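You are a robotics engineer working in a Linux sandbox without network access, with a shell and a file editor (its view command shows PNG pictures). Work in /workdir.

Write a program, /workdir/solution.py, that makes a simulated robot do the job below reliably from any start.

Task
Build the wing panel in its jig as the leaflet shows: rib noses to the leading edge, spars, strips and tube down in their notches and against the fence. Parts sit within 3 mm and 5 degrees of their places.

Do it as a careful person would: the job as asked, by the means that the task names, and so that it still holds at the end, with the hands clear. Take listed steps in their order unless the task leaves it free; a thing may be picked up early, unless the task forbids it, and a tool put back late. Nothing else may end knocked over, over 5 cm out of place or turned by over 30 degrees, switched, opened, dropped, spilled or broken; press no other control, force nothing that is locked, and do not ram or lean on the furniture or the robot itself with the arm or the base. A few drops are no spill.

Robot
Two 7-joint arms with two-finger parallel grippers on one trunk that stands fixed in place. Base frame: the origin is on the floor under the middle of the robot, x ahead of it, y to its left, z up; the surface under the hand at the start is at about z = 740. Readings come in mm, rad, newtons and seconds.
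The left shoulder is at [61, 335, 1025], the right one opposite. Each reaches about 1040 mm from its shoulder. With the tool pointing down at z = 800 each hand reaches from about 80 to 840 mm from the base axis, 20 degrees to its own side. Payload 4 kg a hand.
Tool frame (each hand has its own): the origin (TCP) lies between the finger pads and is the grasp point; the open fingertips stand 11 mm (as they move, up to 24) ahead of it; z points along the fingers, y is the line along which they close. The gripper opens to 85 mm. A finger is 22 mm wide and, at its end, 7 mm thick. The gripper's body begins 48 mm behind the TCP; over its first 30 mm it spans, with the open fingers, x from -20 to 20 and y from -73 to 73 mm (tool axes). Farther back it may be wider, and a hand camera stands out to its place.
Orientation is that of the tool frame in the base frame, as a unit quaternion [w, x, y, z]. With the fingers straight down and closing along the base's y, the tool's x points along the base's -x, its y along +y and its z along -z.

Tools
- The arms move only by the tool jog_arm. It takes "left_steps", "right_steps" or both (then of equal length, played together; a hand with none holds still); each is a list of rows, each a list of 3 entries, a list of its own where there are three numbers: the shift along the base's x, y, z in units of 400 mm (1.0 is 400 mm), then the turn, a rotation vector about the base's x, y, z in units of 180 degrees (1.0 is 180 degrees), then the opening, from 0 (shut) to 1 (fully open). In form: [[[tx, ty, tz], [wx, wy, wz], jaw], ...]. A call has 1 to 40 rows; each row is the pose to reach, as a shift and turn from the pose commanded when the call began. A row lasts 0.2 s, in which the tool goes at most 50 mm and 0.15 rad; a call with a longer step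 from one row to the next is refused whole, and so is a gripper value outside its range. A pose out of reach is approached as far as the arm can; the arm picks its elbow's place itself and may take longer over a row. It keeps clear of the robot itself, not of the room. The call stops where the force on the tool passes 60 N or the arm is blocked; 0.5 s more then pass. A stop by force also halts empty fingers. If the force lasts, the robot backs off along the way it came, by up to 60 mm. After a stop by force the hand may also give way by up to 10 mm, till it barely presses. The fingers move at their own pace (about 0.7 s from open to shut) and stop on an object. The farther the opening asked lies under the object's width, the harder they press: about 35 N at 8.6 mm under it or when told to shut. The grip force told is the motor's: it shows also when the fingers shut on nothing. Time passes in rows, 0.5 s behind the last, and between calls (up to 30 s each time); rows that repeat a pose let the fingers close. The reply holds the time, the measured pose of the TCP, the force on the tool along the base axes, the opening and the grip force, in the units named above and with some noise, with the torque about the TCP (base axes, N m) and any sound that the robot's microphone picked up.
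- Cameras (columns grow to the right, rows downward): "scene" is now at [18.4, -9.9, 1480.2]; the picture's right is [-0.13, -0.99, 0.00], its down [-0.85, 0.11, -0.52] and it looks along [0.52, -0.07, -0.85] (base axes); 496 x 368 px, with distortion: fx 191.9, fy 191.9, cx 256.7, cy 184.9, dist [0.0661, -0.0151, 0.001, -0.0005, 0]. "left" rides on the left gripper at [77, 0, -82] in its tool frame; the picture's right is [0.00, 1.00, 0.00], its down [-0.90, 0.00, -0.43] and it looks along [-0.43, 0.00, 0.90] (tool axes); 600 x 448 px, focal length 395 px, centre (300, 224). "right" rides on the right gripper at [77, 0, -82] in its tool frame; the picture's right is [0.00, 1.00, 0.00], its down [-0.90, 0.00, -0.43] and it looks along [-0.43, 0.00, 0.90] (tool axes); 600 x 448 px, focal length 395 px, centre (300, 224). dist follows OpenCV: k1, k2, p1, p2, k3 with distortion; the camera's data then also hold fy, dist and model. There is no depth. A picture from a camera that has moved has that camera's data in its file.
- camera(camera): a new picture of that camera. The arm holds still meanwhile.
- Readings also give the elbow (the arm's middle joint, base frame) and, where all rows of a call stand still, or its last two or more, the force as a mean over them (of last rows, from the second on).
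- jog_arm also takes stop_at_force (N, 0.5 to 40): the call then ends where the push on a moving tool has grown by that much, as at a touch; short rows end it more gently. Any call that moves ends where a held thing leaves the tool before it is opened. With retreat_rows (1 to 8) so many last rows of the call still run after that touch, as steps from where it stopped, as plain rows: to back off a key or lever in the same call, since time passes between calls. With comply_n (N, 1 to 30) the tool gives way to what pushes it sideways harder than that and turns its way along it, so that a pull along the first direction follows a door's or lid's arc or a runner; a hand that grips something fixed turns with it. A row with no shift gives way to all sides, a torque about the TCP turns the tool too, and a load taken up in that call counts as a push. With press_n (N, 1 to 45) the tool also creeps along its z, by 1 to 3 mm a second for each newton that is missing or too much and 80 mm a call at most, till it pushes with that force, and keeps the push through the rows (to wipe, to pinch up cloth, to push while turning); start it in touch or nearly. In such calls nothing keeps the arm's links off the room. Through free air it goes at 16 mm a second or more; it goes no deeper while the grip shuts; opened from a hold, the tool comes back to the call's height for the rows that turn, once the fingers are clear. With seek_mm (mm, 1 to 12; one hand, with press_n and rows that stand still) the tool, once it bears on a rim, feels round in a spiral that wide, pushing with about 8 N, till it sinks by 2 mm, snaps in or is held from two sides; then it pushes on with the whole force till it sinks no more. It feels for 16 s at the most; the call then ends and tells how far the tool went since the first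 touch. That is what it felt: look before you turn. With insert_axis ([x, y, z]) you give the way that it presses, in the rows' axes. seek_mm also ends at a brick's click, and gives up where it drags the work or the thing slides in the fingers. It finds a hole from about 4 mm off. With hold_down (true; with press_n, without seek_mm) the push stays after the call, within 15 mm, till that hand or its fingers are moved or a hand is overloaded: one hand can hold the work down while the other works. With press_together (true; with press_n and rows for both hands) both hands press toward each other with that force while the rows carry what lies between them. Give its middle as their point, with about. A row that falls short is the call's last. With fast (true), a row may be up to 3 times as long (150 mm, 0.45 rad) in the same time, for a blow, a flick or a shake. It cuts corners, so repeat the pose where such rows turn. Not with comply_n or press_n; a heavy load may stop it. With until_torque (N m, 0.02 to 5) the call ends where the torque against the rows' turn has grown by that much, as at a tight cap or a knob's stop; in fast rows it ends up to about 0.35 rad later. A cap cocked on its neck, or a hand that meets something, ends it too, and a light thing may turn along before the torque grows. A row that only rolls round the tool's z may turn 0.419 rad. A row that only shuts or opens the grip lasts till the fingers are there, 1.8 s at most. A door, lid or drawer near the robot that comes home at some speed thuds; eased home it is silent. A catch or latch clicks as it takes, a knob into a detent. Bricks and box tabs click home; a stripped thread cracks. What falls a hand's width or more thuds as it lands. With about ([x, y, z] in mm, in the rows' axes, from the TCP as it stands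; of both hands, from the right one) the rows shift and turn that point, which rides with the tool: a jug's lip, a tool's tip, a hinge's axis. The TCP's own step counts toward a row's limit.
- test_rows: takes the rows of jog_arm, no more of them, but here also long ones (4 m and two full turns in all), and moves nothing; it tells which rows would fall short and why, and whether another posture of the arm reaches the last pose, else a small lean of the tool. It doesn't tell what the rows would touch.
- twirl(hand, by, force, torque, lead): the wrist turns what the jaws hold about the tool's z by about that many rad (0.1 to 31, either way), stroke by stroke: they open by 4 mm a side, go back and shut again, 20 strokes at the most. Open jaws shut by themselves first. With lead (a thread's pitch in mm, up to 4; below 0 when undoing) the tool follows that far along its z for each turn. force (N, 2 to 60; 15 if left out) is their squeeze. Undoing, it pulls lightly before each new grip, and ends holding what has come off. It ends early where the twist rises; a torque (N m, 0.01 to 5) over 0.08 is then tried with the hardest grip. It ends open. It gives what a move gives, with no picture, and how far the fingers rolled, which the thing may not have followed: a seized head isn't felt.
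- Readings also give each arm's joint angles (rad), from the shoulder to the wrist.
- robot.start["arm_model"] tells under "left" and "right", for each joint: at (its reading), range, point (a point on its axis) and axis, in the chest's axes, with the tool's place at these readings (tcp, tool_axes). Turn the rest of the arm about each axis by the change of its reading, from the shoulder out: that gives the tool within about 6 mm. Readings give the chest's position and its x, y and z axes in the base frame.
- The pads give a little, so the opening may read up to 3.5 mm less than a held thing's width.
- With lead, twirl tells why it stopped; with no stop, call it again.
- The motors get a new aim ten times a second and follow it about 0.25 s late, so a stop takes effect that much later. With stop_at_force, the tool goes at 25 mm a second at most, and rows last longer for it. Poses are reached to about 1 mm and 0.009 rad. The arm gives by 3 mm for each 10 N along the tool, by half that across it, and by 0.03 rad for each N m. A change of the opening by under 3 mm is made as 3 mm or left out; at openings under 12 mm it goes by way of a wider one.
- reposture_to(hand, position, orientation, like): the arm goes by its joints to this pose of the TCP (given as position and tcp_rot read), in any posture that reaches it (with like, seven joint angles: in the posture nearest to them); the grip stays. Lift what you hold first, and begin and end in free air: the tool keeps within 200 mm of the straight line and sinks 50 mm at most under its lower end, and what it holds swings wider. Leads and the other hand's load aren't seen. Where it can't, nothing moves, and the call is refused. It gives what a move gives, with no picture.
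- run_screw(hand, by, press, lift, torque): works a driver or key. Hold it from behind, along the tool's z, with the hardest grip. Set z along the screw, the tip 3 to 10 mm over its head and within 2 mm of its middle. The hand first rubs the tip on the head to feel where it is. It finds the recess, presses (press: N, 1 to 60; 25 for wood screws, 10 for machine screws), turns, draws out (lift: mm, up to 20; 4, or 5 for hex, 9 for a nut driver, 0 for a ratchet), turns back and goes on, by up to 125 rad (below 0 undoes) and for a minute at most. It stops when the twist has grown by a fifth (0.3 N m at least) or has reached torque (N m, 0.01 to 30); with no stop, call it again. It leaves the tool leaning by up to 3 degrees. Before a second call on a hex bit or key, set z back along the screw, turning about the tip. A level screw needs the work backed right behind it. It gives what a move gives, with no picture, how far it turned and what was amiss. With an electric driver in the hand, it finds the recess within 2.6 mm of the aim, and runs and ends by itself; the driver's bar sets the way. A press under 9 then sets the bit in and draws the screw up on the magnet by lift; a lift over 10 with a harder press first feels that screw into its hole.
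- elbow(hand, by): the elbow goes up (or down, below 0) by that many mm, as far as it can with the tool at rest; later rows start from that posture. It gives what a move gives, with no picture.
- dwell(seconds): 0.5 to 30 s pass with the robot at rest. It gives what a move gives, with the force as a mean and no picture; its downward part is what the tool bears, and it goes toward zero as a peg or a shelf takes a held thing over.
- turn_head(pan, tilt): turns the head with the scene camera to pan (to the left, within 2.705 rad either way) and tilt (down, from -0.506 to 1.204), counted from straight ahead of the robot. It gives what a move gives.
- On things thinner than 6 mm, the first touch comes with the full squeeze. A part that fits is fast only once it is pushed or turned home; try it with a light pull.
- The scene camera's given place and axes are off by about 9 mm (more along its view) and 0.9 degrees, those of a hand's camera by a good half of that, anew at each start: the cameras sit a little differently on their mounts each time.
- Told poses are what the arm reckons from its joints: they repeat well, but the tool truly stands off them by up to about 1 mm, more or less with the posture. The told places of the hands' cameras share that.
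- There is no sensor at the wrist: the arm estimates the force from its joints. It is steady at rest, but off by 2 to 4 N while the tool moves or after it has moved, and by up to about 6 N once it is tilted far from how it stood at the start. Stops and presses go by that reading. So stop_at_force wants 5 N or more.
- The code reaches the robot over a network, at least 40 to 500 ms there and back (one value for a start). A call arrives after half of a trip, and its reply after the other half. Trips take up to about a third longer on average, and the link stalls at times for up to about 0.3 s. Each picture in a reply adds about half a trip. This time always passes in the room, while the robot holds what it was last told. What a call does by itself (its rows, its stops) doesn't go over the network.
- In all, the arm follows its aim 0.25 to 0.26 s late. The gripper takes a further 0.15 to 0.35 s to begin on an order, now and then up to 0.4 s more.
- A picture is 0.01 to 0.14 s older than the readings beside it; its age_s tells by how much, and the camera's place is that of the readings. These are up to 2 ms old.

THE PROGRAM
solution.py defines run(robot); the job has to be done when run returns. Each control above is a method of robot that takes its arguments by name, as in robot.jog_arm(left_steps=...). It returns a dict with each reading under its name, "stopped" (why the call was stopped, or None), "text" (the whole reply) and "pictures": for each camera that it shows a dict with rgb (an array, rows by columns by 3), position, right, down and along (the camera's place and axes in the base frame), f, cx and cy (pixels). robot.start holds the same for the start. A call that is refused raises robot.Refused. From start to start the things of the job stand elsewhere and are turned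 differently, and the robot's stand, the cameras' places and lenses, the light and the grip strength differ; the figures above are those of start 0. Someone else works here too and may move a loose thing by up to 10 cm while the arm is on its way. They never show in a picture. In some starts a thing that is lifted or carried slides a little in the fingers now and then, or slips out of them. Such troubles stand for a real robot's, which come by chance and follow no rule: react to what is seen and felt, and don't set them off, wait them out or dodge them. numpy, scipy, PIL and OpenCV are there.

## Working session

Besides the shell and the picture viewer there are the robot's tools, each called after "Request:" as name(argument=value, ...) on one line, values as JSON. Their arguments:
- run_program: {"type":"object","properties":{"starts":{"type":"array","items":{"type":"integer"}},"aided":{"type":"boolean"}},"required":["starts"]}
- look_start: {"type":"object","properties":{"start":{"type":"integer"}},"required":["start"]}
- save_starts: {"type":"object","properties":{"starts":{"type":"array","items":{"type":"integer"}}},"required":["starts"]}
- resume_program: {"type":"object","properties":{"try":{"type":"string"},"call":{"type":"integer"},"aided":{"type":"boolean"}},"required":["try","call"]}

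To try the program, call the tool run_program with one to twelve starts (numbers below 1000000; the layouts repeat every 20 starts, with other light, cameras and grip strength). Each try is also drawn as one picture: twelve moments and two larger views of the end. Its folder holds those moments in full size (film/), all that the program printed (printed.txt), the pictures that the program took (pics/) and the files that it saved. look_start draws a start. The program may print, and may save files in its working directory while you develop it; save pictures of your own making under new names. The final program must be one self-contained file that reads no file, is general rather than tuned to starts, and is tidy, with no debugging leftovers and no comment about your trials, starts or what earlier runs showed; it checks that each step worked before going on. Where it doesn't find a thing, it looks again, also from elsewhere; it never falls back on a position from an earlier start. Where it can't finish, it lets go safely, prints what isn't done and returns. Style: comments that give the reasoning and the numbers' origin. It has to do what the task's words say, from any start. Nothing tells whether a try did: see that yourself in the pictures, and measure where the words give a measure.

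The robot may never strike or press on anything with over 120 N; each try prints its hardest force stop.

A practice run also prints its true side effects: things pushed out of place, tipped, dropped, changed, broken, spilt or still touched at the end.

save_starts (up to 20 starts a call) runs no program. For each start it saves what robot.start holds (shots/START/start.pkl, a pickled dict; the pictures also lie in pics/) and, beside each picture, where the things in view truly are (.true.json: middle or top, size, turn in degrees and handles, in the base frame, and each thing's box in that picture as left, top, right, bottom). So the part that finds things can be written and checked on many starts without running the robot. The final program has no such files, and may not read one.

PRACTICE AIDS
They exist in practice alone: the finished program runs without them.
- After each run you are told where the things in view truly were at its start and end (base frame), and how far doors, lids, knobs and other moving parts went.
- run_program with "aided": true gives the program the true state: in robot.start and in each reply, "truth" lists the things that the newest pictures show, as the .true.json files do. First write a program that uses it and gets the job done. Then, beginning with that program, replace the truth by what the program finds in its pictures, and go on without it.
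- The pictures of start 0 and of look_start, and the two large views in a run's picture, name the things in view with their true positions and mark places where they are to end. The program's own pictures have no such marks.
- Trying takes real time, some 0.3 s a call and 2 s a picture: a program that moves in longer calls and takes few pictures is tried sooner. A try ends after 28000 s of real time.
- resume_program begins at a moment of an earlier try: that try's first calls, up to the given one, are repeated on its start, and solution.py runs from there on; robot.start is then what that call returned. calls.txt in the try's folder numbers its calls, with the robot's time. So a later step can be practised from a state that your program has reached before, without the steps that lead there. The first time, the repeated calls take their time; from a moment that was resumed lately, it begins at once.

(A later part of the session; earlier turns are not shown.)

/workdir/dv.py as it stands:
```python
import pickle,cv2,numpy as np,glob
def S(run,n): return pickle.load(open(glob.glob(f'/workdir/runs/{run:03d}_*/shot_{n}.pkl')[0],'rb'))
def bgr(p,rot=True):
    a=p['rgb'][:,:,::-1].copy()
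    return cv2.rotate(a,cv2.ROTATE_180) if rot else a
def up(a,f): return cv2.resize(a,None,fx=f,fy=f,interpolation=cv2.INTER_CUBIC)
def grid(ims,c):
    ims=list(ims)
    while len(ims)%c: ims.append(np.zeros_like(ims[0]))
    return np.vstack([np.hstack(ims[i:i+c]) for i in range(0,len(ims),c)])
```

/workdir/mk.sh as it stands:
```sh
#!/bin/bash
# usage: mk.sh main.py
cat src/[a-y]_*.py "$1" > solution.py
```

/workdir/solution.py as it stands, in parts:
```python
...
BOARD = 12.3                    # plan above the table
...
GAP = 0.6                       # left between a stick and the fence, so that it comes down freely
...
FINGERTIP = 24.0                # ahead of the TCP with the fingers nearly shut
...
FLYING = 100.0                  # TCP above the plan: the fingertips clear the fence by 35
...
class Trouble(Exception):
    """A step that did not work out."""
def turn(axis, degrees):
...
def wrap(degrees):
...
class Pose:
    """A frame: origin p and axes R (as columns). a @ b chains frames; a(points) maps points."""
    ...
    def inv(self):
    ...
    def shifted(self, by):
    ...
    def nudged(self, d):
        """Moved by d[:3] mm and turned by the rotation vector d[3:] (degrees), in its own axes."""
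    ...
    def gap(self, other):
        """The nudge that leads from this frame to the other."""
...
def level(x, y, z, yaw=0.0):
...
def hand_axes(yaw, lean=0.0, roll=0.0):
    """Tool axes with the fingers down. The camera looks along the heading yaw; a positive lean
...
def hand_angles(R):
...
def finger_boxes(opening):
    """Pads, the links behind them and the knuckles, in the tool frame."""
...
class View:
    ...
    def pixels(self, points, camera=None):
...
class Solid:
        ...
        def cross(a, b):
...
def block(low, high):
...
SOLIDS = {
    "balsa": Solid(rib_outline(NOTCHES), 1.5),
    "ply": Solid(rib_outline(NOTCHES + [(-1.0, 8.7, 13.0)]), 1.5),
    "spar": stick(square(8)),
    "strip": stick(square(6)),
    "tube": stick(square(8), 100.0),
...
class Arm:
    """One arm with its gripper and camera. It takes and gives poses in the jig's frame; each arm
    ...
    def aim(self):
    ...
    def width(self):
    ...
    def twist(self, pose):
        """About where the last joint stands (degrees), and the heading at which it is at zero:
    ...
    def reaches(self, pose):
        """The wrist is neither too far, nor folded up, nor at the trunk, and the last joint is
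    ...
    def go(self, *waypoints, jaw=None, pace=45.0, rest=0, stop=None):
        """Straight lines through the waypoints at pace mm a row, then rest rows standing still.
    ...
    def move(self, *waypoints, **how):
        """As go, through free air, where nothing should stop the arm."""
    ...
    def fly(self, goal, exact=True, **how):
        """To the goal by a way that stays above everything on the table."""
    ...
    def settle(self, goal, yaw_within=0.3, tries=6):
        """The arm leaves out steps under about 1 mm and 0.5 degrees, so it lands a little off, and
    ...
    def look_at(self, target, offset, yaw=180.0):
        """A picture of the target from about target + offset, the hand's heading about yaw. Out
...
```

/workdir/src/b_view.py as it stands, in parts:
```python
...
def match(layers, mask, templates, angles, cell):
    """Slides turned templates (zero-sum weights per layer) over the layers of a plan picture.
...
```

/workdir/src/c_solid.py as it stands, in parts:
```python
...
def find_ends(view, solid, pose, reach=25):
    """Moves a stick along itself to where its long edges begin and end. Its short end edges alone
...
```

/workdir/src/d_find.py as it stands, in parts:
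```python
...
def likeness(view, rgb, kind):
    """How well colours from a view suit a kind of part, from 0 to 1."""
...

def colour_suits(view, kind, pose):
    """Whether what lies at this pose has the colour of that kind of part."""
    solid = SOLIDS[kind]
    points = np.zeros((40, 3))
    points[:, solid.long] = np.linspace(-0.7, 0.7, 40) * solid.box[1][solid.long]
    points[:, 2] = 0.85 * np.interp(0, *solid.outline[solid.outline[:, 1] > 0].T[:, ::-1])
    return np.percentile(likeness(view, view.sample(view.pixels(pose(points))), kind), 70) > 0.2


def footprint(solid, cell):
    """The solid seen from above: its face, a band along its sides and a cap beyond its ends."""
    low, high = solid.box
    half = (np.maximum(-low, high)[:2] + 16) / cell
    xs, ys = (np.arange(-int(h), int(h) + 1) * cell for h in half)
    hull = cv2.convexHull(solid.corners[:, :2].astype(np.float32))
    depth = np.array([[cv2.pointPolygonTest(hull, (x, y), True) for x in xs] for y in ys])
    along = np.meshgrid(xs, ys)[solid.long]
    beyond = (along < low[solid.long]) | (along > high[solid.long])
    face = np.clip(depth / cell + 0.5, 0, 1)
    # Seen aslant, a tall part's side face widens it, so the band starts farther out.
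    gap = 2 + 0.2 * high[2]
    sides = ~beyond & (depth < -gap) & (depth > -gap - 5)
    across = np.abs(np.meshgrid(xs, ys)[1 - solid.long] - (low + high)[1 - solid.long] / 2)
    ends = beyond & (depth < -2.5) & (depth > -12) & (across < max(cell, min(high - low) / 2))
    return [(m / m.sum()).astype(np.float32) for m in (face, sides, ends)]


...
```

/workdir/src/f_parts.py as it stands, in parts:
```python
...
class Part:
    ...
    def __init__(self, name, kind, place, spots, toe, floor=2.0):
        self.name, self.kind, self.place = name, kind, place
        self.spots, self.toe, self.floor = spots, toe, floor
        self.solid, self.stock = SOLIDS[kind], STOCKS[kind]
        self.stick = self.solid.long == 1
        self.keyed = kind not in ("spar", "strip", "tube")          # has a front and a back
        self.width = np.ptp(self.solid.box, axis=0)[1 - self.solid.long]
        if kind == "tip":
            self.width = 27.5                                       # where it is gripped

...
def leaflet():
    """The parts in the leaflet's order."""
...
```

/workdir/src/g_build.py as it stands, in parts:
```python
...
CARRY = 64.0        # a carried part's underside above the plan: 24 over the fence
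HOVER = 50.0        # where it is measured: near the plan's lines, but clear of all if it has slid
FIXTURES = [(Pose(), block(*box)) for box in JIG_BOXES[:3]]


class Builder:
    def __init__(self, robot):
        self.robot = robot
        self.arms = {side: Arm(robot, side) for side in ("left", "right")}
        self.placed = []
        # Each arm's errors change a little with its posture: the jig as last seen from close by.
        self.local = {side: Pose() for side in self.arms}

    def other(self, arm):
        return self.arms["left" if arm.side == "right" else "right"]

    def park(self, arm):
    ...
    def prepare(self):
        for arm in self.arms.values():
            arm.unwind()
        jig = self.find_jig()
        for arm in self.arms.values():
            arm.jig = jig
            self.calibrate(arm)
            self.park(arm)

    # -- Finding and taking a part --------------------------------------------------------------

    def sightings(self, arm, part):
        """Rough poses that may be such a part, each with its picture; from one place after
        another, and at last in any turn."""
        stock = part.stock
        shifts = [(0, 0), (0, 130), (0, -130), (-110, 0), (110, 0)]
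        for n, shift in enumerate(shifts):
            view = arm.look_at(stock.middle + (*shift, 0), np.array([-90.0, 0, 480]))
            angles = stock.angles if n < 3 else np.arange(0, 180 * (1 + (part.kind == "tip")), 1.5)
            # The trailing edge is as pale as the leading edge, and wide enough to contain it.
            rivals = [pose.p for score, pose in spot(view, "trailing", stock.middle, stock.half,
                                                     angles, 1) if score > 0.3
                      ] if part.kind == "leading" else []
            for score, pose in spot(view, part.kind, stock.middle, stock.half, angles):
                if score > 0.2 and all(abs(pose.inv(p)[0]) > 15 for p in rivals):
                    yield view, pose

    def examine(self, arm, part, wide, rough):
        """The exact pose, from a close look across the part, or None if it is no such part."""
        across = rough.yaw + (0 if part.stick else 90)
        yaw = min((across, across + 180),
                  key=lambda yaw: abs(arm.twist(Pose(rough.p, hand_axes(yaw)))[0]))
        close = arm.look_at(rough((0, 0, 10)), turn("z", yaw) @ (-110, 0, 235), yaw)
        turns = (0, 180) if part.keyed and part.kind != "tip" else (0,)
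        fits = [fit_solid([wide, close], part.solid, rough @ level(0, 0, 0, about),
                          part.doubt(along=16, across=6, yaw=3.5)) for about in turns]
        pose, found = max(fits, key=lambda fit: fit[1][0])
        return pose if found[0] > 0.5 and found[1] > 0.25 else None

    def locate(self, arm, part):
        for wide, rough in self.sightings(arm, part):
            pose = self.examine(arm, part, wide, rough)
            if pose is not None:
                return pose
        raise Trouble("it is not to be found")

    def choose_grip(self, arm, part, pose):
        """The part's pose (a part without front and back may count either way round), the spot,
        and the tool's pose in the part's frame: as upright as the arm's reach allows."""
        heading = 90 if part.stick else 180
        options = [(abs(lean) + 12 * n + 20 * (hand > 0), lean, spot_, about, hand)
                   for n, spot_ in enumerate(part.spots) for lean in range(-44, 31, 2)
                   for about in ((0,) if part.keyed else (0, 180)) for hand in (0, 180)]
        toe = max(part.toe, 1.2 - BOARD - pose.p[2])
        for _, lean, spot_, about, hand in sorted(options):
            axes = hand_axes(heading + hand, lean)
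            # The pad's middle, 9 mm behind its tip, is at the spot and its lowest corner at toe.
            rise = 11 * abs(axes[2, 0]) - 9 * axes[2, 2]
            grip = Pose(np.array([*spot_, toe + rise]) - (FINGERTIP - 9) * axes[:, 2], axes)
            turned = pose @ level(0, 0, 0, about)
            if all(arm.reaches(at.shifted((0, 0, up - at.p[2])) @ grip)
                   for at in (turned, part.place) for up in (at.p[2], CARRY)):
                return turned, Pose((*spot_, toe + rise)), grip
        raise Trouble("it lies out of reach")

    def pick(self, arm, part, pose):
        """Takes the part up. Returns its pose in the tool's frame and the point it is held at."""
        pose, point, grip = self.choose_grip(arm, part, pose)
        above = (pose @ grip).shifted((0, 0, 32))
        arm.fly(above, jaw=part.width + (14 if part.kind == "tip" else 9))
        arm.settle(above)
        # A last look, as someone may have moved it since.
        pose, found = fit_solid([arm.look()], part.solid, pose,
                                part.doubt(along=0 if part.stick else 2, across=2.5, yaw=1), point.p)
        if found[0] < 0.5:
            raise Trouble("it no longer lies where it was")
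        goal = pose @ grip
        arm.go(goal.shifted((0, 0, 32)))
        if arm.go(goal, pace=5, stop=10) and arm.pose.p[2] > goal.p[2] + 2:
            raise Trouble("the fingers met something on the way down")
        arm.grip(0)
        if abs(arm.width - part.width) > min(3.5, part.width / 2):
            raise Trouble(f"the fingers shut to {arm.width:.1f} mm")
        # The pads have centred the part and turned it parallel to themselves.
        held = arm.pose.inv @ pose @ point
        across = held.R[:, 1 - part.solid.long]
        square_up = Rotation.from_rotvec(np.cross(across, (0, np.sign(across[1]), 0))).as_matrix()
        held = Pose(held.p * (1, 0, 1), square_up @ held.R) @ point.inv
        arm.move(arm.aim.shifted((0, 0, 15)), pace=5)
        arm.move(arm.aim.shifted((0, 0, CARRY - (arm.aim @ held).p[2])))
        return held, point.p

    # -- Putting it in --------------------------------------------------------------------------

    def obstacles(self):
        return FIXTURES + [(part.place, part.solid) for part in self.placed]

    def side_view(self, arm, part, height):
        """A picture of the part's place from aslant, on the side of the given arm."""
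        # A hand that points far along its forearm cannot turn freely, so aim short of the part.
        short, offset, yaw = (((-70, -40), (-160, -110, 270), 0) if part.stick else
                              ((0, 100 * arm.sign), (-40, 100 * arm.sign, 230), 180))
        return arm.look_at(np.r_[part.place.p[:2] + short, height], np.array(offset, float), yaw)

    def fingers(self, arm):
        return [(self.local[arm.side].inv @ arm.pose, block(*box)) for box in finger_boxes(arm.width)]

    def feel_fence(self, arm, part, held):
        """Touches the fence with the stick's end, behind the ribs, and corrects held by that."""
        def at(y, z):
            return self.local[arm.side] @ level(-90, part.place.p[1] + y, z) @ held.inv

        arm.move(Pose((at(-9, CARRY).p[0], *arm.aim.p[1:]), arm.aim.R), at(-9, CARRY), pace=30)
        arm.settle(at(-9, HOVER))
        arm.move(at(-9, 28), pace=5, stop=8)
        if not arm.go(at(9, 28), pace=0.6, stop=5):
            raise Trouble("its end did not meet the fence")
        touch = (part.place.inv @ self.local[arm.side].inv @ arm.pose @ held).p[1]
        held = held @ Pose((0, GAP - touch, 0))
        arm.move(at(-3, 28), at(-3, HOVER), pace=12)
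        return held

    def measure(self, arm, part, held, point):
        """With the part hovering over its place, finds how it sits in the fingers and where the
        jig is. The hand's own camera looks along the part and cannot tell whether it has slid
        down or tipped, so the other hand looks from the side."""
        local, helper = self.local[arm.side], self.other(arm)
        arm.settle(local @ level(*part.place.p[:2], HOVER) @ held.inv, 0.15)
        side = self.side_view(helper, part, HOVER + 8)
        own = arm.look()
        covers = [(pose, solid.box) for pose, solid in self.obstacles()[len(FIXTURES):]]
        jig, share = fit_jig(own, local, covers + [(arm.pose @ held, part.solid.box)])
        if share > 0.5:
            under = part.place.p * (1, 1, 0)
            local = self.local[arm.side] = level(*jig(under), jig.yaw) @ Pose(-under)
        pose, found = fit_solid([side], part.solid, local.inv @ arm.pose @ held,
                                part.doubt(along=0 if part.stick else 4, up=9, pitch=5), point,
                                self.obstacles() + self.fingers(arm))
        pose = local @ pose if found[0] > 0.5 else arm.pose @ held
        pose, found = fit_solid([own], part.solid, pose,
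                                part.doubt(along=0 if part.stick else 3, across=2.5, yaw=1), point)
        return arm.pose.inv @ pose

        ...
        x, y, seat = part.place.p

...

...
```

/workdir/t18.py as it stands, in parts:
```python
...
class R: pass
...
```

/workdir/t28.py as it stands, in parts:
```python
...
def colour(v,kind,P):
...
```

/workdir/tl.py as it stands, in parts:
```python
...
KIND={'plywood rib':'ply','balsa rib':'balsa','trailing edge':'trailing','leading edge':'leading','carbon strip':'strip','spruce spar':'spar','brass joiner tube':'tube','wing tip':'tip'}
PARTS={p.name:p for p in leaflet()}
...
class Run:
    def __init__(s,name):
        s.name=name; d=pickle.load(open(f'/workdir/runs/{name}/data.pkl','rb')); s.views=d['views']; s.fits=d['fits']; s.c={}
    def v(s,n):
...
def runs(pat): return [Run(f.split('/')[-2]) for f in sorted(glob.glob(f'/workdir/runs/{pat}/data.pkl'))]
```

```bash
cd /workdir && python3 - <<'E'
s=open('src/d_find.py').read()
a=s.index('def colour_suits'); b=s.index('def footprint')
s=s[:a]+'''def colour_suits(view, kind, pose):
    """Whether what lies at this pose has that kind's colour. Shaded sides included, a part's own
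    colour scores over 0.3 and any other under 0.15."""
    mask = np.zeros(view.rgb.shape[:2], np.uint8)
    outline = cv2.convexHull(np.rint(view.pixels(pose(SOLIDS[kind].corners))).astype(np.int32))
    colours = view.rgb[cv2.fillConvexPoly(mask, outline, 1) & view.clear() > 0]
    return len(colours) > 0 and likeness(view, colours, kind).mean() > 0.2


'''+s[b:]
open('src/d_find.py','w').write(s)

s=open('src/f_parts.py').read()
s=s.replace('''        self.stick = self.solid.long == 1
''','''        self.stick, self.rib = self.solid.long == 1, kind in ("ply", "balsa")
''')
open('src/f_parts.py','w').write(s)

s=open('src/g_build.py').read()
a=s.index('    # -- Finding and taking a part')
head=s[:a]
head=head.replace('''class Builder:
''','''class Load:
    """A part in a hand: its pose in the tool's frame, the point that it is held at, and the pose
    that it was taken from."""

    def __init__(self, arm, part, held, point, origin):
        self.arm, self.part, self.held, self.point, self.origin = arm, part, held, point, origin

    @property
    def pose(self):
        return self.arm.pose @ self.held

    @property
    def lost(self):
        return self.arm.width < self.part.width / 2

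    def raise_to(self, height):
        """Straight up, slowly as long as it may still be in a slot."""
        rise = height - (self.arm.aim @ self.held).p[2]
        if rise > 1:
            self.arm.move(self.arm.aim.shifted((0, 0, min(rise, 15))), pace=5)
        if rise > 16:
            self.arm.move(self.arm.aim.shifted((0, 0, rise - 15)))

    def release(self):
        self.arm.grip(self.part.width + 5)
        self.arm.move(self.arm.aim.shifted((0, 0, 16)), pace=4)


class Builder:
''').replace('''        self.local = {side: Pose() for side in self.arms}
''','''        self.local = {side: Pose() for side in self.arms}
        self.skews = {}
        self.load = None
''')
body='''    # -- Finding and taking a part --------------------------------------------------------------

    def examine(self, arm, part, rough):
        """The exact pose, from a close look across the part, and how clearly it shows (0 to 2)."""
        across = rough.yaw + (0 if part.stick else 90)
        yaw = min((across, across + 180),
                  key=lambda yaw: abs(arm.twist(Pose(rough.p, hand_axes(yaw)))[0]))
        view = arm.look_at(rough((0, 0, 10)), turn("z", yaw) @ (-110, 0, 235), yaw,
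                           rough(part.solid.corners))
        fits = []
        for about in (0, 180) if part.keyed and part.kind != "tip" else (0,):
            # A rib that was jolted stays leaning in its slot.
            for lean in (0, -12, 12) if part.rib else (0,):
                pose = rough @ Pose(R=turn("z", about) @ turn("x", lean))
                doubt = part.doubt(along=0 if part.stick else 16, across=7, yaw=3.5)
                pose, clear = fit_solid([view], part.solid, pose, doubt)
                if part.stick:
                    pose, clear = fit_solid([view], part.solid, find_ends(view, part.solid, pose),
                                            part.doubt(along=3, across=2, yaw=0.5))
                fits.append((pose, clear.sum() - 0.15 * (lean != 0)))
        pose, score = max(fits, key=lambda fit: fit[1])
        return pose, score * colour_suits(view, part.kind, pose)

    def locate(self, arm, part):
        """Looks over the stock from one place after another, at last for parts in any turn. A true
        part shows at 0.9 or more and other things at under 0.7; poor light lowers both."""
        stock = part.stock
        for n, shift in enumerate([(0, 0), (0, 130), (0, -130), (-110, 0), (110, 0)]):
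            view = arm.look_at(stock.middle + (*shift, 0), np.array([-90.0, 0, 480]))
            angles = stock.angles if n < 3 else np.arange(0, 180 * (1 + (part.kind == "tip")), 1.5)
            for score, rough in spot(view, part.kind, stock.middle, stock.half, angles):
                if score > 0.2:
                    pose, score = self.examine(arm, part, rough)
                    if score > 0.85 - 0.04 * n:
                        return pose
        raise Trouble("it is not to be found")

    def choose_grip(self, arm, part, pose):
        """The part's pose (a part without front and back may count either way round), and the
        spot and the tool's pose in the part's frame: as upright as the arm's reach allows."""
        heading = 90 if part.stick else 180
        options = [(abs(lean) + 12 * n + 20 * (hand > 0), lean, spot_, about, hand)
                   for n, spot_ in enumerate(part.spots) for lean in range(-44, 31, 2)
                   for about in ((0,) if part.keyed else (0, 180)) for hand in (0, 180)]
        toe = max(part.toe, 1.2 - BOARD - pose.p[2])
        for _, lean, spot_, about, hand in sorted(options):
            axes = hand_axes(heading + hand, lean)
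            # The pad's middle, 9 mm behind its tip, is at the spot and its lowest corner at toe.
            rise = 11 * abs(axes[2, 0]) - 9 * axes[2, 2]
            grip = Pose(np.array([*spot_, toe + rise]) - (FINGERTIP - 9) * axes[:, 2], axes)
            turned = pose @ level(0, 0, 0, about)
            if all(arm.reaches(at.shifted((0, 0, up - at.p[2])) @ grip)
                   for at in (turned, part.place) for up in (at.p[2], CARRY)):
                return turned, Pose((*spot_, toe + rise)), grip
        raise Trouble("it lies out of reach")

    def approach(self, arm, part, pose):
        """Brings the open fingers over the part for a last look: someone may have moved it, and
        from straight above its front and back are told apart best. Returns as choose_grip."""
        for _ in range(2):
            pose, point, grip = self.choose_grip(arm, part, pose)
            above = pose @ OVER @ grip
            arm.fly(above, jaw=part.width + (14 if part.kind == "tip" else 9))
            arm.settle(above)
            view = arm.look()
            doubt = part.doubt(along=0 if part.stick else 3, across=5, yaw=1.5)
            turned, other = fit_solid([view], part.solid, pose @ level(0, 0, 0, 180), doubt)
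            pose, clear = fit_solid([view], part.solid, pose, doubt, point.p)
            if part.keyed and other[0] > max(clear[0] + 0.1, 0.5):
                pose = turned
            elif clear[0] > 0.4:
                return pose, point, grip
        raise Trouble("it no longer lies where it was")

    def pick(self, arm, part, pose):
        pose, point, grip = self.approach(arm, part, pose)
        goal = pose @ grip
        arm.settle(pose @ OVER @ grip, 0.5)
        if arm.go(goal, pace=5, stop=10) and arm.pose.p[2] > goal.p[2] + 2:
            raise Trouble("the fingers met something on the way down")
        arm.grip(0)
        # The pads give, so the opening may read up to 3.5 mm under the width.
        if not -min(3.5, part.width / 2) < arm.width - part.width < 1.5:
            raise Trouble(f"the fingers shut to {arm.width:.1f} mm")
        # The pads have centred the part and turned it parallel to themselves.
        held = arm.pose.inv @ pose @ point
        across = held.R[:, 1 - part.solid.long]
        square_up = Rotation.from_rotvec(np.cross(across, (0, np.sign(across[1]), 0))).as_matrix()
        held = Pose(held.p * (1, 0, 1), square_up @ held.R) @ point.inv
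        self.load = Load(arm, part, held, point.p, level(*pose.p, pose.yaw))
        self.load.raise_to(CARRY)

    def let_go(self, arm):
        """Frees the hand after some trouble. What it still holds goes back where it came from."""
        load, self.load = self.load, None
        if load and not load.lost:
            load.raise_to(CARRY)
            goal = load.origin @ load.held.inv
            arm.move(goal.shifted((0, 0, CARRY - load.origin.p[2])), pace=30)
            arm.settle(goal.shifted((0, 0, 30)))
            arm.go(goal.shifted((0, 0, -1)), pace=3, stop=8)
            load.release()
        elif arm.jaw == 0:
            arm.grip(arm.width + 5)
        arm.fly(arm.aim.shifted((0, 0, max(0.0, FLYING - arm.aim.p[2]))))

    # -- Putting it in --------------------------------------------------------------------------

    def obstacles(self):
        return FIXTURES + [(part.place, part.solid) for part in self.placed]

    def fingers(self, arm):
        tool = self.local[arm.side].inv @ arm.pose
        return [(tool, block(*box)) for box in finger_boxes(arm.width)]

    def side_view(self, arm, part, height):
        """A picture of the part at that height over its place, from aslant on the arm's side."""
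        pose = level(*part.place.p[:2], height)
        # A hand that points far along its forearm cannot turn freely, so aim short of the part.
        short, offset, yaw = (((-70, -40), (-160, -110, 270), 0) if part.stick else
                              ((0, 100 * arm.sign), (-40, 100 * arm.sign, 230), 180))
        view = arm.look_at(pose((*short, 8)), np.array(offset, float), yaw, pose(part.solid.corners))
        # In such postures the camera points up to half a degree off. The printed lines tell how,
        # until the ribs and edges hide them; by then each kind of view has been taken.
        told, key = view.camera, (arm.side, part.stick)
        view.camera = told.nudged(self.skews.get(key, np.zeros(6)))
        if len(self.placed) < 10:
            covers = [(at, solid.box) for at, solid in self.obstacles() + [(pose, part.solid)]]
            jig, share = fit_jig(view, Pose(), covers, (7, 4, 2), (3.0, 0.5))
            if share > 0.7:
                view.camera = jig.inv @ view.camera
                self.skews[key] = told.gap(view.camera)
        return view

    def feel_fence(self, load):
        """Touches the fence with the stick's end, behind the ribs, to learn where that end is."""
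        arm, part = load.arm, load.part

        def at(y, z):
            return self.local[arm.side] @ level(-90, part.place.p[1] + y, z) @ load.held.inv

        arm.move(Pose((at(-9, CARRY).p[0], *arm.aim.p[1:]), arm.aim.R), at(-9, CARRY), pace=30)
        arm.settle(at(-9, HOVER))
        arm.move(at(-9, 28), pace=5, stop=8)
        if not arm.go(at(9, 28), pace=0.6, stop=5) or load.lost:
            raise Trouble("its end did not meet the fence")
        error = GAP - (part.place.inv @ self.local[arm.side].inv @ load.pose).p[1]
        load.held = load.held @ Pose((0, error, 0))
        arm.move(at(-3, 28), at(-3, HOVER), pace=12)
        # A finger has 7.5 mm to spare on either side between two ribs.
        if abs(error) > 6:
            raise Trouble("it is held too near a rib's station")

    def measure(self, load):
        """With the part hovering over its place, finds how it sits in the fingers and where the
        jig is. The hand's own camera looks along the part and cannot tell whether it has slid
        down or tipped, so the other hand looks from the side."""
        arm, part = load.arm, load.part
        local = self.local[arm.side]
        arm.settle(local @ level(*part.place.p[:2], HOVER) @ load.held.inv, 0.15)
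        side = self.side_view(self.other(arm), part, HOVER)
        own = arm.look()
        covers = [(at, solid.box) for at, solid in self.obstacles() + [(load.pose, part.solid)]]
        jig, share = fit_jig(own, local, covers)
        if share > 0.5:
            under = part.place.p * (1, 1, 0)
            local = self.local[arm.side] = level(*jig(under), jig.yaw) @ Pose(-under)
        pose, clear = fit_solid([side], part.solid, local.inv @ load.pose,
                                part.doubt(along=0 if part.stick else 4, up=9, pitch=5), load.point,
                                self.obstacles() + self.fingers(arm))
        pose = local @ pose if clear[0] > 0.35 else load.pose
        doubt = part.doubt(along=0 if part.stick else 3, across=2.5, yaw=1)
        load.held = arm.pose.inv @ fit_solid([own], part.solid, pose, doubt, load.point)[0]

    def lower(self, load):
        """Lowers the part into its place. Returns how far above its goal it stopped."""
        arm, part = load.arm, load.part
        local = self.local[arm.side]
        x, y, seat = part.place.p

        def at(z, aside=0.0):
            return local @ level(x + aside, y, z) @ load.held.inv

        tips = load.held.inv([(-11, 0, FINGERTIP), (11, 0, FINGERTIP)])[:, 2].min()
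        goal = max(seat, part.floor - tips)
        # The two edges pass the ribs' ends a little outboard, or they would tip the ribs out.
        aside = 1.6 * np.sign(x) if part.kind in ("leading", "trailing") else 0.0
        arm.settle(at(44, aside), 0.25 if part.rib else 0.12)
        stopped = None
        if aside:
            stopped = arm.go(at(17, aside), pace=3, stop=8)
            if not stopped:
                arm.move(at(16.5, aside / 8))
        if not stopped:
            arm.go(at(goal - (1.5 if goal == seat else 0)), pace=2.5, stop=8)
        if load.lost:
            raise Trouble("it slipped out of the fingers")
        return (local.inv @ load.pose).p[2] - goal

    def insert(self, load):
        if load.part.stick:
            self.feel_fence(load)
        else:
            load.arm.move(level(*load.part.place.p[:2], CARRY) @ load.held.inv, pace=30)
        for _ in range(3):
            self.measure(load)
            # A part that misses its slots stands on their rims, 7 mm or more too high.
            if self.lower(load) < 4:
                self.load = None
                return load.release()
            load.raise_to(HOVER)
        raise Trouble("it does not go into its place")

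    def seated(self, part):
        """Looks whether the part lies in its place; returns its pose, or None."""
        arm = self.arms["right"]
        self.park(self.other(arm))
        view = self.side_view(arm, part, part.place.p[2])
        pose, found = fit_solid([view], part.solid, part.place,
                                part.doubt(along=4, up=9, pitch=3), others=self.obstacles())
        return pose, found

    def install(self, part):
        arm = self.arms[part.stock.side]
        for attempt in range(3):
            try:
                self.park(self.other(arm))
                self.pick(arm, part, self.locate(arm, part))
                self.insert(self.load)
                return self.seated(part)
            except Trouble as trouble:
                print(f"{part.name}: {trouble}")
                self.let_go(arm)
                if "found" in str(trouble):
                    break

    def build(self):
        self.prepare()
        for part in leaflet():
            self.install(part)
            self.placed.append(part)
        for arm in self.arms.values():
            self.park(arm)


def run(robot):
    Builder(robot).build()
'''
head=head.replace('''FIXTURES = [''','''OVER = Pose((0, 0, 32))     # from a grip to where the fingertips are clear of any part
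FIXTURES = [''')
open('src/g_build.py','w').write(head+body)
E
cat > dev.py <<'E'


# ---- development logging (not part of the final program) ----
import pickle, traceback, time
np.set_printoptions(precision=2,suppress=True,linewidth=200)
_f=open('log.txt','w'); _D={'views':[],'fits':[],'calls':[]}; _S={'part':None,'step':'','t':0,'truth':None,'b':None,'all':{},'rel':None}
def log(*a): _f.write(' '.join(map(str,a))+'\n'); _f.flush()
_print=print
def print(*a): _print(*a); log('PRINT',*a)
_KIND={'plywood rib':'ply','balsa rib':'balsa','trailing edge':'trailing','leading edge':'leading','carbon strip':'strip','spruce spar':'spar','brass joiner tube':'tube','wing tip':'tip'}
class _Robot:
    def __init__(s,r): s._r=r; s.start=r.start; s.Refused=r.Refused; s.n=0
    def __getattr__(s,k):
        def call(**kw):
            rep=getattr(s._r,k)(**kw); s.n+=1
            _S['t']=rep.get('time',_S['t']); T=rep.get('truth'); T=T['things'] if isinstance(T,dict) else T
            if T is not None: _S['truth']=T
            if k=='camera': _S['pic']=rep['pictures'][kw['camera']]
            _D['calls'].append(dict(n=s.n,call=k,part=_S['part'],step=_S['step'],truth=T,kw=kw,rep={q:v for q,v in rep.items() if q not in('pictures','truth','text')}))
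            if rep.get('stopped'): log('    STOP',s.n,_S['step'],str(rep['stopped']).split('): ')[-1][:40])
            for line in rep.get('text','').split('\n'):
                if 'sound' in line.lower() or 'thud' in line.lower(): log('    SOUND',s.n,line[:100])
            return rep
        return call
def _near(arm,kind,P):
    if not _S['truth']: return ''
    S=SOLIDS[kind]; W=arm.jig@P; c=W((S.box[0]+S.box[1])/2)
    t=min([t for t in _S['truth'] if _KIND.get(t['name'])==kind],key=lambda t:np.linalg.norm(t['centre']-c),default=None)
    return '' if t is None else f"T{np.round((t['centre']-c)@W.R,1)} y{wrap(t['yaw']+90-W.yaw):.0f} t{t['tilt']}"
_look=Arm.look
def look(arm):
    v=_look(arm); p=dict(_S['pic']); p['rgb']=cv2.imencode('.png',np.asarray(p['rgb']))[1]; v.n=len(_D['views']); v.arm=arm
    j7=np.degrees(arm.reply[arm.side+'_joint angles'][6]); miss=np.abs(arm.pose.gap(arm.aim)).max()
    if abs(j7)>160 or miss>2: log('   j7',round(j7),round(arm.twist(arm.pose)[0]),hand_angles(arm.pose.R),miss)
    _D['views'].append(dict(n=arm.robot.n,part=_S['part'],step=_S['step'],side=arm.side,pic=p,jig=(arm.jig.p,arm.jig.R),tool=(arm.pose.p,arm.pose.R),width=arm.width,mount=arm.mount,gains=arm.gains,truth=_S['truth'],q=arm.reply[arm.side+'_joint angles'],elbow=arm.reply[arm.side+'_elbow'],twist=arm.twist(arm.pose)[0]))
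    return v
Arm.look=look
_fit=fit_solid
def fit_solid(views,solid,pose,doubt,pivot=(0,0,0),others=(),**kw):
    out=_fit(views,solid,pose,doubt,pivot,others,**kw); P,sh=out[:2]; kind=[k for k in SOLIDS if SOLIDS[k] is solid][0]
    _D['fits'].append(dict(part=_S['part'],step=_S['step'],views=[v.n for v in views],cams=[(v.camera.p,v.camera.R) for v in views],kind=kind,start=(pose.p,pose.R),doubt=doubt,pivot=pivot,pose=(P.p,P.R),share=sh,others=[(a.p,a.R,s.outline,s.half,s.frame.p,s.frame.R) for a,s in others]))
    if _S['step']!='examine': log('   fit',_S['step'],[v.n for v in views],(pose@Pose(pivot)).gap(P@Pose(pivot)),sh,_near(views[-1].arm,kind,P))
    return out
_fj=fit_jig
def fit_jig(view,jig,covers=(),*a,**kw):
    J,s=_fj(view,jig,covers,*a,**kw)
    if covers: log('   jig',view.n,Pose().gap(J),round(s,2))
    return J,s
_cal=calibrate
def calibrate(views):
    m,j,e=_cal(views); log('cal',m,j.p,round(j.yaw,2),round(e,2)); return m,j,e
_spot=spot
def spot(view,kind,*a,**kw):
    F=_spot(view,kind,*a,**kw); log('   spot',view.n,kind,[(round(s,2),*np.round([*P.p[:2],P.yaw]).astype(int).tolist()) for s,P in F]); return F
def _wrap(name):
    f=getattr(Builder,name)
    def g(b,*a,**kw):
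        old=_S['step']; _S['step']=name; k=len(_D['fits'])
        if name=='install': _S['part']=a[0].name; log(f"{_S['t']:.0f}s call {b.robot.n}",a[0].name)
        if name=='feel_fence': h=a[0].held
        try: r=f(b,*a,**kw)
        except Trouble as e: log('   TROUBLE',b.robot.n,name,e); raise
        finally: _S['step']=old
        if name=='examine': log('   examine',len(_D['views'])-1,round(r[1],2),[round(float(f['share'].sum()),2) for f in _D['fits'][k:]],a[2].gap(r[0]),_near(a[0],a[1].kind,r[0]))
        if name=='choose_grip': log('   grip',hand_angles(r[2].R),r[1].p)
        if name=='feel_fence': log('   fence',h.gap(a[0].held)[1].round(2))
        if name=='lower':
            arm,part=a[0].arm,a[0].part; P=b.local[arm.side].inv@a[0].pose
            log('   lower',b.robot.n,round(r,2),part.place.gap(P),arm.reply[arm.side+'_contact_force'],arm.width,_near(arm,part.kind,a[0].pose))
        return r
    setattr(Builder,name,g)
for _n in [n for n in vars(Builder) if n[0]!='_' and n not in('other','park','obstacles','fingers','side_view','build')]: _wrap(_n)
_run=run
def run(robot):
    try: _run(_Robot(robot))
    except Exception: log('CRASH',[l.strip()[-40:] for l in traceback.format_exc().split('\n') if 'File' in l and ', in g' not in l][-4:],traceback.format_exc().split('\n')[-2]); _print(traceback.format_exc()[-80:])
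    finally:
        log('end',_S['t']); pickle.dump(_D,open('data.pkl','wb'))
E
./mk.sh dev.py && python3 -c "
import ast;ast.parse(open('solution.py').read())"; python3 -m pyflakes solution.py 2>&1 | head; cat t18.py
```

```text
python3.13: No module named pyflakes
from tl import *
import json
class R: pass
def angles(self,goal,**k): self.got=goal
Arm.fly=angles; Arm.look=lambda s:s.got
for s in (4,14,5,6,15,18,2):
    st=pickle.load(open(f'shots/{s}/start.pkl','rb')); r=R(); r.start=st
    J,sc=spot_jig(View(st['pictures']['scene']),(550,0,752.3),(350,550))
    b=Builder(r)
    for a in b.arms.values(): a.jig=J
    def sh(a,P,t): 
        e=P(CAMERA_AT)-t; return f"{np.round(hand_angles(P.R)).astype(int)}e{np.round(e).astype(int)}tw{a.twist(P)[0]:.0f}".replace(' ',',').replace(',,',',').replace(',,',',')
    print(s,np.round(J.p[:2]))
    for p in leaflet():
        if p.name in('rib 1','rib 9','trailing edge','leading edge'):
            a=b.other(b.arms[p.stock.side]); print('  ',p.name,sh(a,b.side_view(a,p,58),p.place.p*(1,1,0)),sh(b.arms['right'],b.side_view(b.arms['right'],p,18),p.place.p*(1,1,0)))
```

Request:
run_program(starts=[35], aided=true)

```text
start 35: the program ran to its end; ended at 1097 s after 545 calls; force stops 0; side effects: none; picture: runs/017_start35/film.png
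truly, at the start (base frame, mm): plywood rib middle [665.0, -453.0, 769.0], turned -98.0 degrees; plywood rib middle [683.0, -316.0, 769.0], turned -98.0 degrees; plywood rib middle [674.0, -385.0, 769.0], turned -98.0 degrees; balsa rib middle [686.0, -294.0, 769.0], turned -98.0 degrees; balsa rib middle [680.0, -339.0, 769.0], turned -98.0 degrees; balsa rib middle [677.0, -362.0, 769.0], turned -98.0 degrees; balsa rib middle [671.0, -408.0, 769.0], turned -98.0 degrees; balsa rib middle [668.0, -430.0, 769.0], turned -98.0 degrees; balsa rib middle [662.0, -476.0, 769.0], turned -98.0 degrees; trailing edge middle [693.0, 402.0, 756.0], turned 12.0 degrees; leading edge middle [702.0, 361.0, 759.0], turned 12.0 degrees; carbon strip middle [709.0, 330.0, 755.0], turned 12.0 degrees; spruce spar middle [714.0, 301.0, 756.0], turned 12.0 degrees; carbon strip middle [720.0, 273.0, 755.0], turned 12.0 degrees; spruce spar middle [726.0, 244.0, 756.0], turned 12.0 degrees; brass joiner tube middle [476.0, 113.0, 744.0], turned 131.0 degrees
truly, at the end (base frame, mm): plywood rib middle [657.0, 115.0, 775.0], turned -90.0 degrees; plywood rib middle [657.0, 155.0, 775.0], turned -90.0 degrees; plywood rib middle [656.0, 75.0, 775.0], turned -90.0 degrees; balsa rib middle [656.0, 35.0, 775.0], turned -90.0 degrees; balsa rib middle [655.0, -125.0, 775.0], turned -90.0 degrees; balsa rib middle [656.0, -45.0, 775.0], turned -90.0 degrees; balsa rib middle [655.0, -165.0, 775.0], turned -90.0 degrees; balsa rib middle [656.0, -5.0, 775.0], turned -90.0 degrees; balsa rib middle [656.0, -85.0, 775.0], turned -90.0 degrees; trailing edge middle [568.0, -5.0, 766.0], turned -90.0 degrees; leading edge middle [738.0, -5.0, 769.0], turned -90.0 degrees; carbon strip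 middle [711.0, -4.0, 782.0], turned -90.0 degrees; spruce spar middle [683.0, -4.0, 785.0], turned -90.0 degrees; carbon strip middle [618.0, -5.0, 778.0], turned -90.0 degrees; spruce spar middle [683.0, -4.0, 766.0], turned -90.0 degrees; brass joiner tube middle [656.0, 111.0, 779.0], turned 90.0 degrees
```

```bash
cd /workdir && cat > ev.py <<'E'
from tl import *
import sys,re
def final(r):
    J=Pose(*[v for v in r.views if v['side']=='left'][-1]['jig']); T=[c['truth'] for c in r.calls if c['truth']]
    if not T: return 'no truth'
    T=max(T[-25:][::-1],key=len); bad=[]; worst=0
    E={}
    for p in leaflet():
        c=p.place((p.solid.box[0]+p.solid.box[1])/2); C=[t for t in T if KIND.get(t['name'])==p.kind]
        if not C:
            if p.kind!='tip': bad.append(p.name+'?')
            continue
        t=min(C,key=lambda t:np.linalg.norm(J.inv(t['centre'])-c)); E[p.name]=(J.inv(t['centre'])-c,t,p)
    off=np.median([e[0] for e in E.values()],0)
    for n,(d,t,p) in E.items():
        d=d-off; y=wrap(t['yaw']+90-J.yaw); y=y if p.keyed else (y+90)%180-90
        if p.kind=='tip': continue
        if np.linalg.norm(d)>2.4 or abs(y)>2 or t['tilt']>2: bad.append(f"{n}{np.round(d,0)}y{y:.0f}t{t['tilt']}")
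        else: worst=max(worst,np.linalg.norm(d))
    return f"worst {worst:.1f} "+('OK' if not bad else 'BAD '+' '.join(bad))
def events(r):
    out=[]; last={}
    for c in r.calls:
        rep=c['rep']
        if not c['truth'] or c['call']!='jog_arm' or not c['part']: continue
        p=PARTS[c['part']]; s=p.stock.side
        if c['step'] not in('pick','feel_fence','measure','insert','lower') or rep[s+'_gripper_force']<5: last.pop(s,None); continue
        w,x,y,z=rep[s+'_tcp_rot']; H=Pose(rep[s+'_position'],Rotation.from_quat((x,y,z,w)).as_matrix())
        C=[t for t in c['truth'] if KIND.get(t['name'])==p.kind]
        if not C: continue
        t=min(C,key=lambda t:np.linalg.norm(H((0,0,20))-t['centre'])); rel=H.inv(t['centre'])
        if s in last and np.linalg.norm(rel-last[s])>2.2: out.append(f"{c['n']}:{c['part']}/{c['step']}{np.round(rel-last[s]).astype(int)}t{t['tilt']}w{rep[s+'_width']}")
        last[s]=rel
    return out
if __name__=='__main__':
  for r in runs(sys.argv[1]):
    L=open(f'runs/{r.name}/log.txt').read().split('\n')
    print(r.name,L[-2],final(r))
    e=events(r)
    if e: print('   slides',' '.join(e[:12]))
    for l in [l for l in L if re.match('PRINT|CRASH|.*SOUND|.* j7',l)][:int(sys.argv[2]) if len(sys.argv)>2 else 6]: print('   ',l[:150])
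E
sed -i "s/s.fits=d\['fits'\];/s.fits=d['fits']; s.calls=d.get('calls');/" tl.py; python3 ev.py '017_*'; grep -E "examine|fit (approach|seated)|lower |fence" runs/017_start35/log.txt | grep -v STOP | sed -n '1,12p;52,100p' | cut -c1-150
```

```text
017_start35 end 1096.9 worst 1.1 BAD leading edge[ 0. -1.  1.]y0t90
73s call 21 lower spar
   examine 9 1.56 [1.18, 1.56] [-0.17  0.57  0.    0.    0.   -0.21] T[-1.8 -0.1 -0. ] y0 t0
   fit approach [10] [ 0.47 -0.    0.    0.    0.    0.03] [0.97 0.  ] T[ 1.3  0.1 -0. ] y-180 t0
   fit approach [10] [-0.48  0.    0.    0.    0.    0.03] [0.97 0.  ] T[-1.3 -0.1 -0. ] y0 t0
   fence 1.19
   lower 44 -0.56 [ 0.23  0.91  3.14  0.42  0.   -0.1 ] [0.1, -1.5, 1.3] 8.0 T[ 0.4 -2.   0.8] y0 t0
   fit seated [13] [ 0.   -0.39 -0.11  0.1   0.    0.  ] [0.82 0.82] T[ 0.2 -0.   0.1] y-0 t0
   examine 15 1.47 [1.47, 0.78, 0.78, 0.66, 0.57, 0.58] [ 5.23  1.5   0.    0.    0.   -0.74] T[-0.6 -0.4 -0.1] y-0 t0
   fit approach [16] [ 3.64  0.62  0.    0.    0.   -0.13] [0.6  0.62] T[-3.  -0.2 -0.1] y180 t0
   fit approach [16] [-0.48 -0.63  0.    0.    0.   -0.04] [0.65 0.6 ] T[-0.1  0.2 -0.1] y-0 t0
   lower 73 0.05 [ 0.64 -0.05 14.68  0.42  0.01 -0.24] [-1.1, -1.6, -1.5] 2.8 T[-0.4 -0.1 -0. ] y0 t1
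   fit seated [19] [-0.16  0.   -0.2   0.   -0.07  0.  ] [0.65 0.67] T[ 0.6 -0.5 -0.6] y-0 t0
   fit seated [67] [-0.06  0.   -0.48  0.   -0.05  0.  ] [0.73 0.68] T[-0.  -0.5 -0.3] y-0 t0
   examine 69 0.59 [0.44, 0.59, 0.39, 0.57] [-10.74   3.27   0.     0.     0.    -0.21] T[-32.2  -8.4  -0. ] y0 t0
   examine 70 1.42 [0.82, 1.42, 0.54, 1.03] [-0.16 -0.95  0.    0.    0.   -0.21] T[-1.2 -0.6 -0. ] y0 t0
   fit approach [71] [ 0.38 -0.    0.    0.    0.    0.  ] [0.64 0.  ] T[ 0.8  0.6 -0. ] y-180 t0
   fit approach [71] [-0.21  0.    0.    0.    0.    0.02] [0.93 0.  ] T[-1.  -0.6 -0. ] y0 t0
   fence 1.33
   lower 332 -1.19 [ 0.5   0.18 -1.19 -0.07  0.24  0.16] [2.2, 0.3, 3.1] 11.9 T[-0.4 -1.2  9.1] y-0 t3
   fit seated [74] [ 0.   -0.67  4.38  0.04  0.    0.  ] [0.58 0.49] T[ 0.7 -0.8 -5.4] y-0 t85
   examine 76 1.41 [0.64, 1.41, 0.34, 0.43] [-0.42  1.75  0.    0.    0.   -0.23] T[-1.3 -0.1 -0.5] y0 t0
   fit approach [77] [-0.22 -0.    0.    0.    0.    0.05] [0.94 0.  ] T[ 1.5  0.1 -0.5] y-180 t0
   fit approach [77] [-0.39 -0.    0.    0.    0.    0.05] [0.95 0.  ] T[-0.9 -0.1 -0.5] y0 t0
   fence 1.77
   lower 365 -0.01 [-0.09  0.4  -0.01  0.05 -0.24  0.17] [1.4, -0.6, 3.6] 24.8 T[ 0.5 -2.5  0.7] y-0 t0
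   fit seated [80] [ 0.   -0.67  0.37  0.06  0.    0.  ] [0.47 0.99] T[ 0.2 -0.6 -0.9] y-0 t0
   examine 82 1.69 [0.95, 1.69] [-0.06  0.94  0.    0.    0.   -0.67] T[-0.7 -2.   0.3] y180 t0
   fit approach [83] [-0.14 -0.    0.    0.    0.    0.14] [0.7  0.58] T[0.8 2.  0.3] y-0 t0
   fit approach [83] [0.18 0.   0.   0.   0.   0.14] [0.7  0.58] T[-0.8 -2.   0.3] y180 t0
   fence 0.34
   lower 396 -1.0 [ 0.09  0.78 -1.   -0.05 -0.08  0.13] [0.0, -1.0, 2.0] 8.0 T[ 0.5 -1.7  0.4] y180 t1
   fit seated [86] [0.   0.14 0.67 0.14 0.   0.  ] [0.65 0.58] T[ 0.3 -0.5 -0.7] y180 t0
   examine 88 1.41 [1.41] [2.79 0.46 0.   0.   0.   0.9 ] 
   fit approach [89] [ 5.12  2.48  0.    0.    0.   -0.74] [0.36 0.12] 
   fit approach [89] [ 0.71 -0.31  0.    0.    0.    0.09] [0.78 0.08] 
   lower 433 1.82 [ 1.94  0.07 15.88  0.   -0.14 -0.1 ] [2.7, -1.3, 2.2] 26.9 
   fit seated [92] [-0.37  0.    0.47  0.    0.42  0.  ] [0.78 0.34] 
   examine 94 1.68 [0.95, 1.68] [-0.95  2.99  0.    0.    0.   -0.24] T[-1.5 -0.3 -0. ] y0 t0
   fit approach [95] [ 0.23 -0.    0.    0.    0.    0.05] [0.98 0.  ] T[ 1.3  0.3 -0. ] y-180 t0
   fit approach [95] [-0.25  0.    0.    0.    0.    0.05] [0.98 0.  ] T[-1.3 -0.3 -0. ] y0 t0
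   fence 0.79
   lower 463 4.08 [ 0.01 -0.49  4.08 -0.2  -0.16 -0.14] [-0.9, 0.1, 1.9] 8.0 T[ 0.7 -1.6  1.1] y0 t0
   lower 472 0.39 [-0.14 -0.12  0.39 -0.04 -0.16 -0.03] [0.3, 0.5, 3.2] 8.0 T[ 0.7 -1.3 -0.9] y0 t0
   fit seated [100] [ 0.   -1.62 -0.55 -0.03  0.    0.  ] [0.83 0.68] T[ 0.2  1.2 -0.2] y-0 t0
   examine 102 1.72 [0.92, 1.72] [-0.19 -5.52  0.    0.    0.   -0.21] T[-1.2 -1.2 -0. ] y0 t0
   fit approach [103] [ 0.23 -0.    0.    0.    0.    0.13] [0.74 0.  ] T[ 1.   1.2 -0. ] y-180 t0
   fit approach [103] [-0.28  0.    0.    0.    0.    0.13] [0.74 0.  ] T[-1.  -1.2 -0. ] y0 t0
   fence 1.56
   lower 504 -0.33 [ 0.86 -0.01 -0.33 -0.05 -0.17  0.05] [-1.0, 0.6, 2.1] 5.9 T[ 0.9 -2.5  2.2] y0 t1
   fit seated [106] [ 0.   -1.84 -0.25  0.29  0.    0.  ] [0.65 0.86] T[ 1.2  1.4 -0.1] y-0 t0
   examine 108 1.7 [0.98, 1.7] [-0.67 -3.35  0.    0.    0.   -0.22] T[-1.1 -0.3 -0. ] y0 t0
   fit approach [109] [ 0.08 -0.    0.    0.    0.    0.14] [0.76 0.  ] T[ 1.   0.3 -0. ] y-180 t0
   fit approach [109] [-0.13  0.    0.    0.    0.    0.14] [0.76 0.  ] T[-1.  -0.3 -0. ] y0 t0
   fence 1.77
   lower 538 -1.2 [ 0.62 -0.1  -1.2  -0.01 -0.16  0.07] [-0.2, -0.2, 2.2] 5.9 T[-0.  -2.3  1.3] y-0 t0
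   fit seated [112] [ 0.   -1.71 -1.    0.61  0.    0.  ] [0.66 0.58] T[0.2 0.4 0.7] y-0 t0
```

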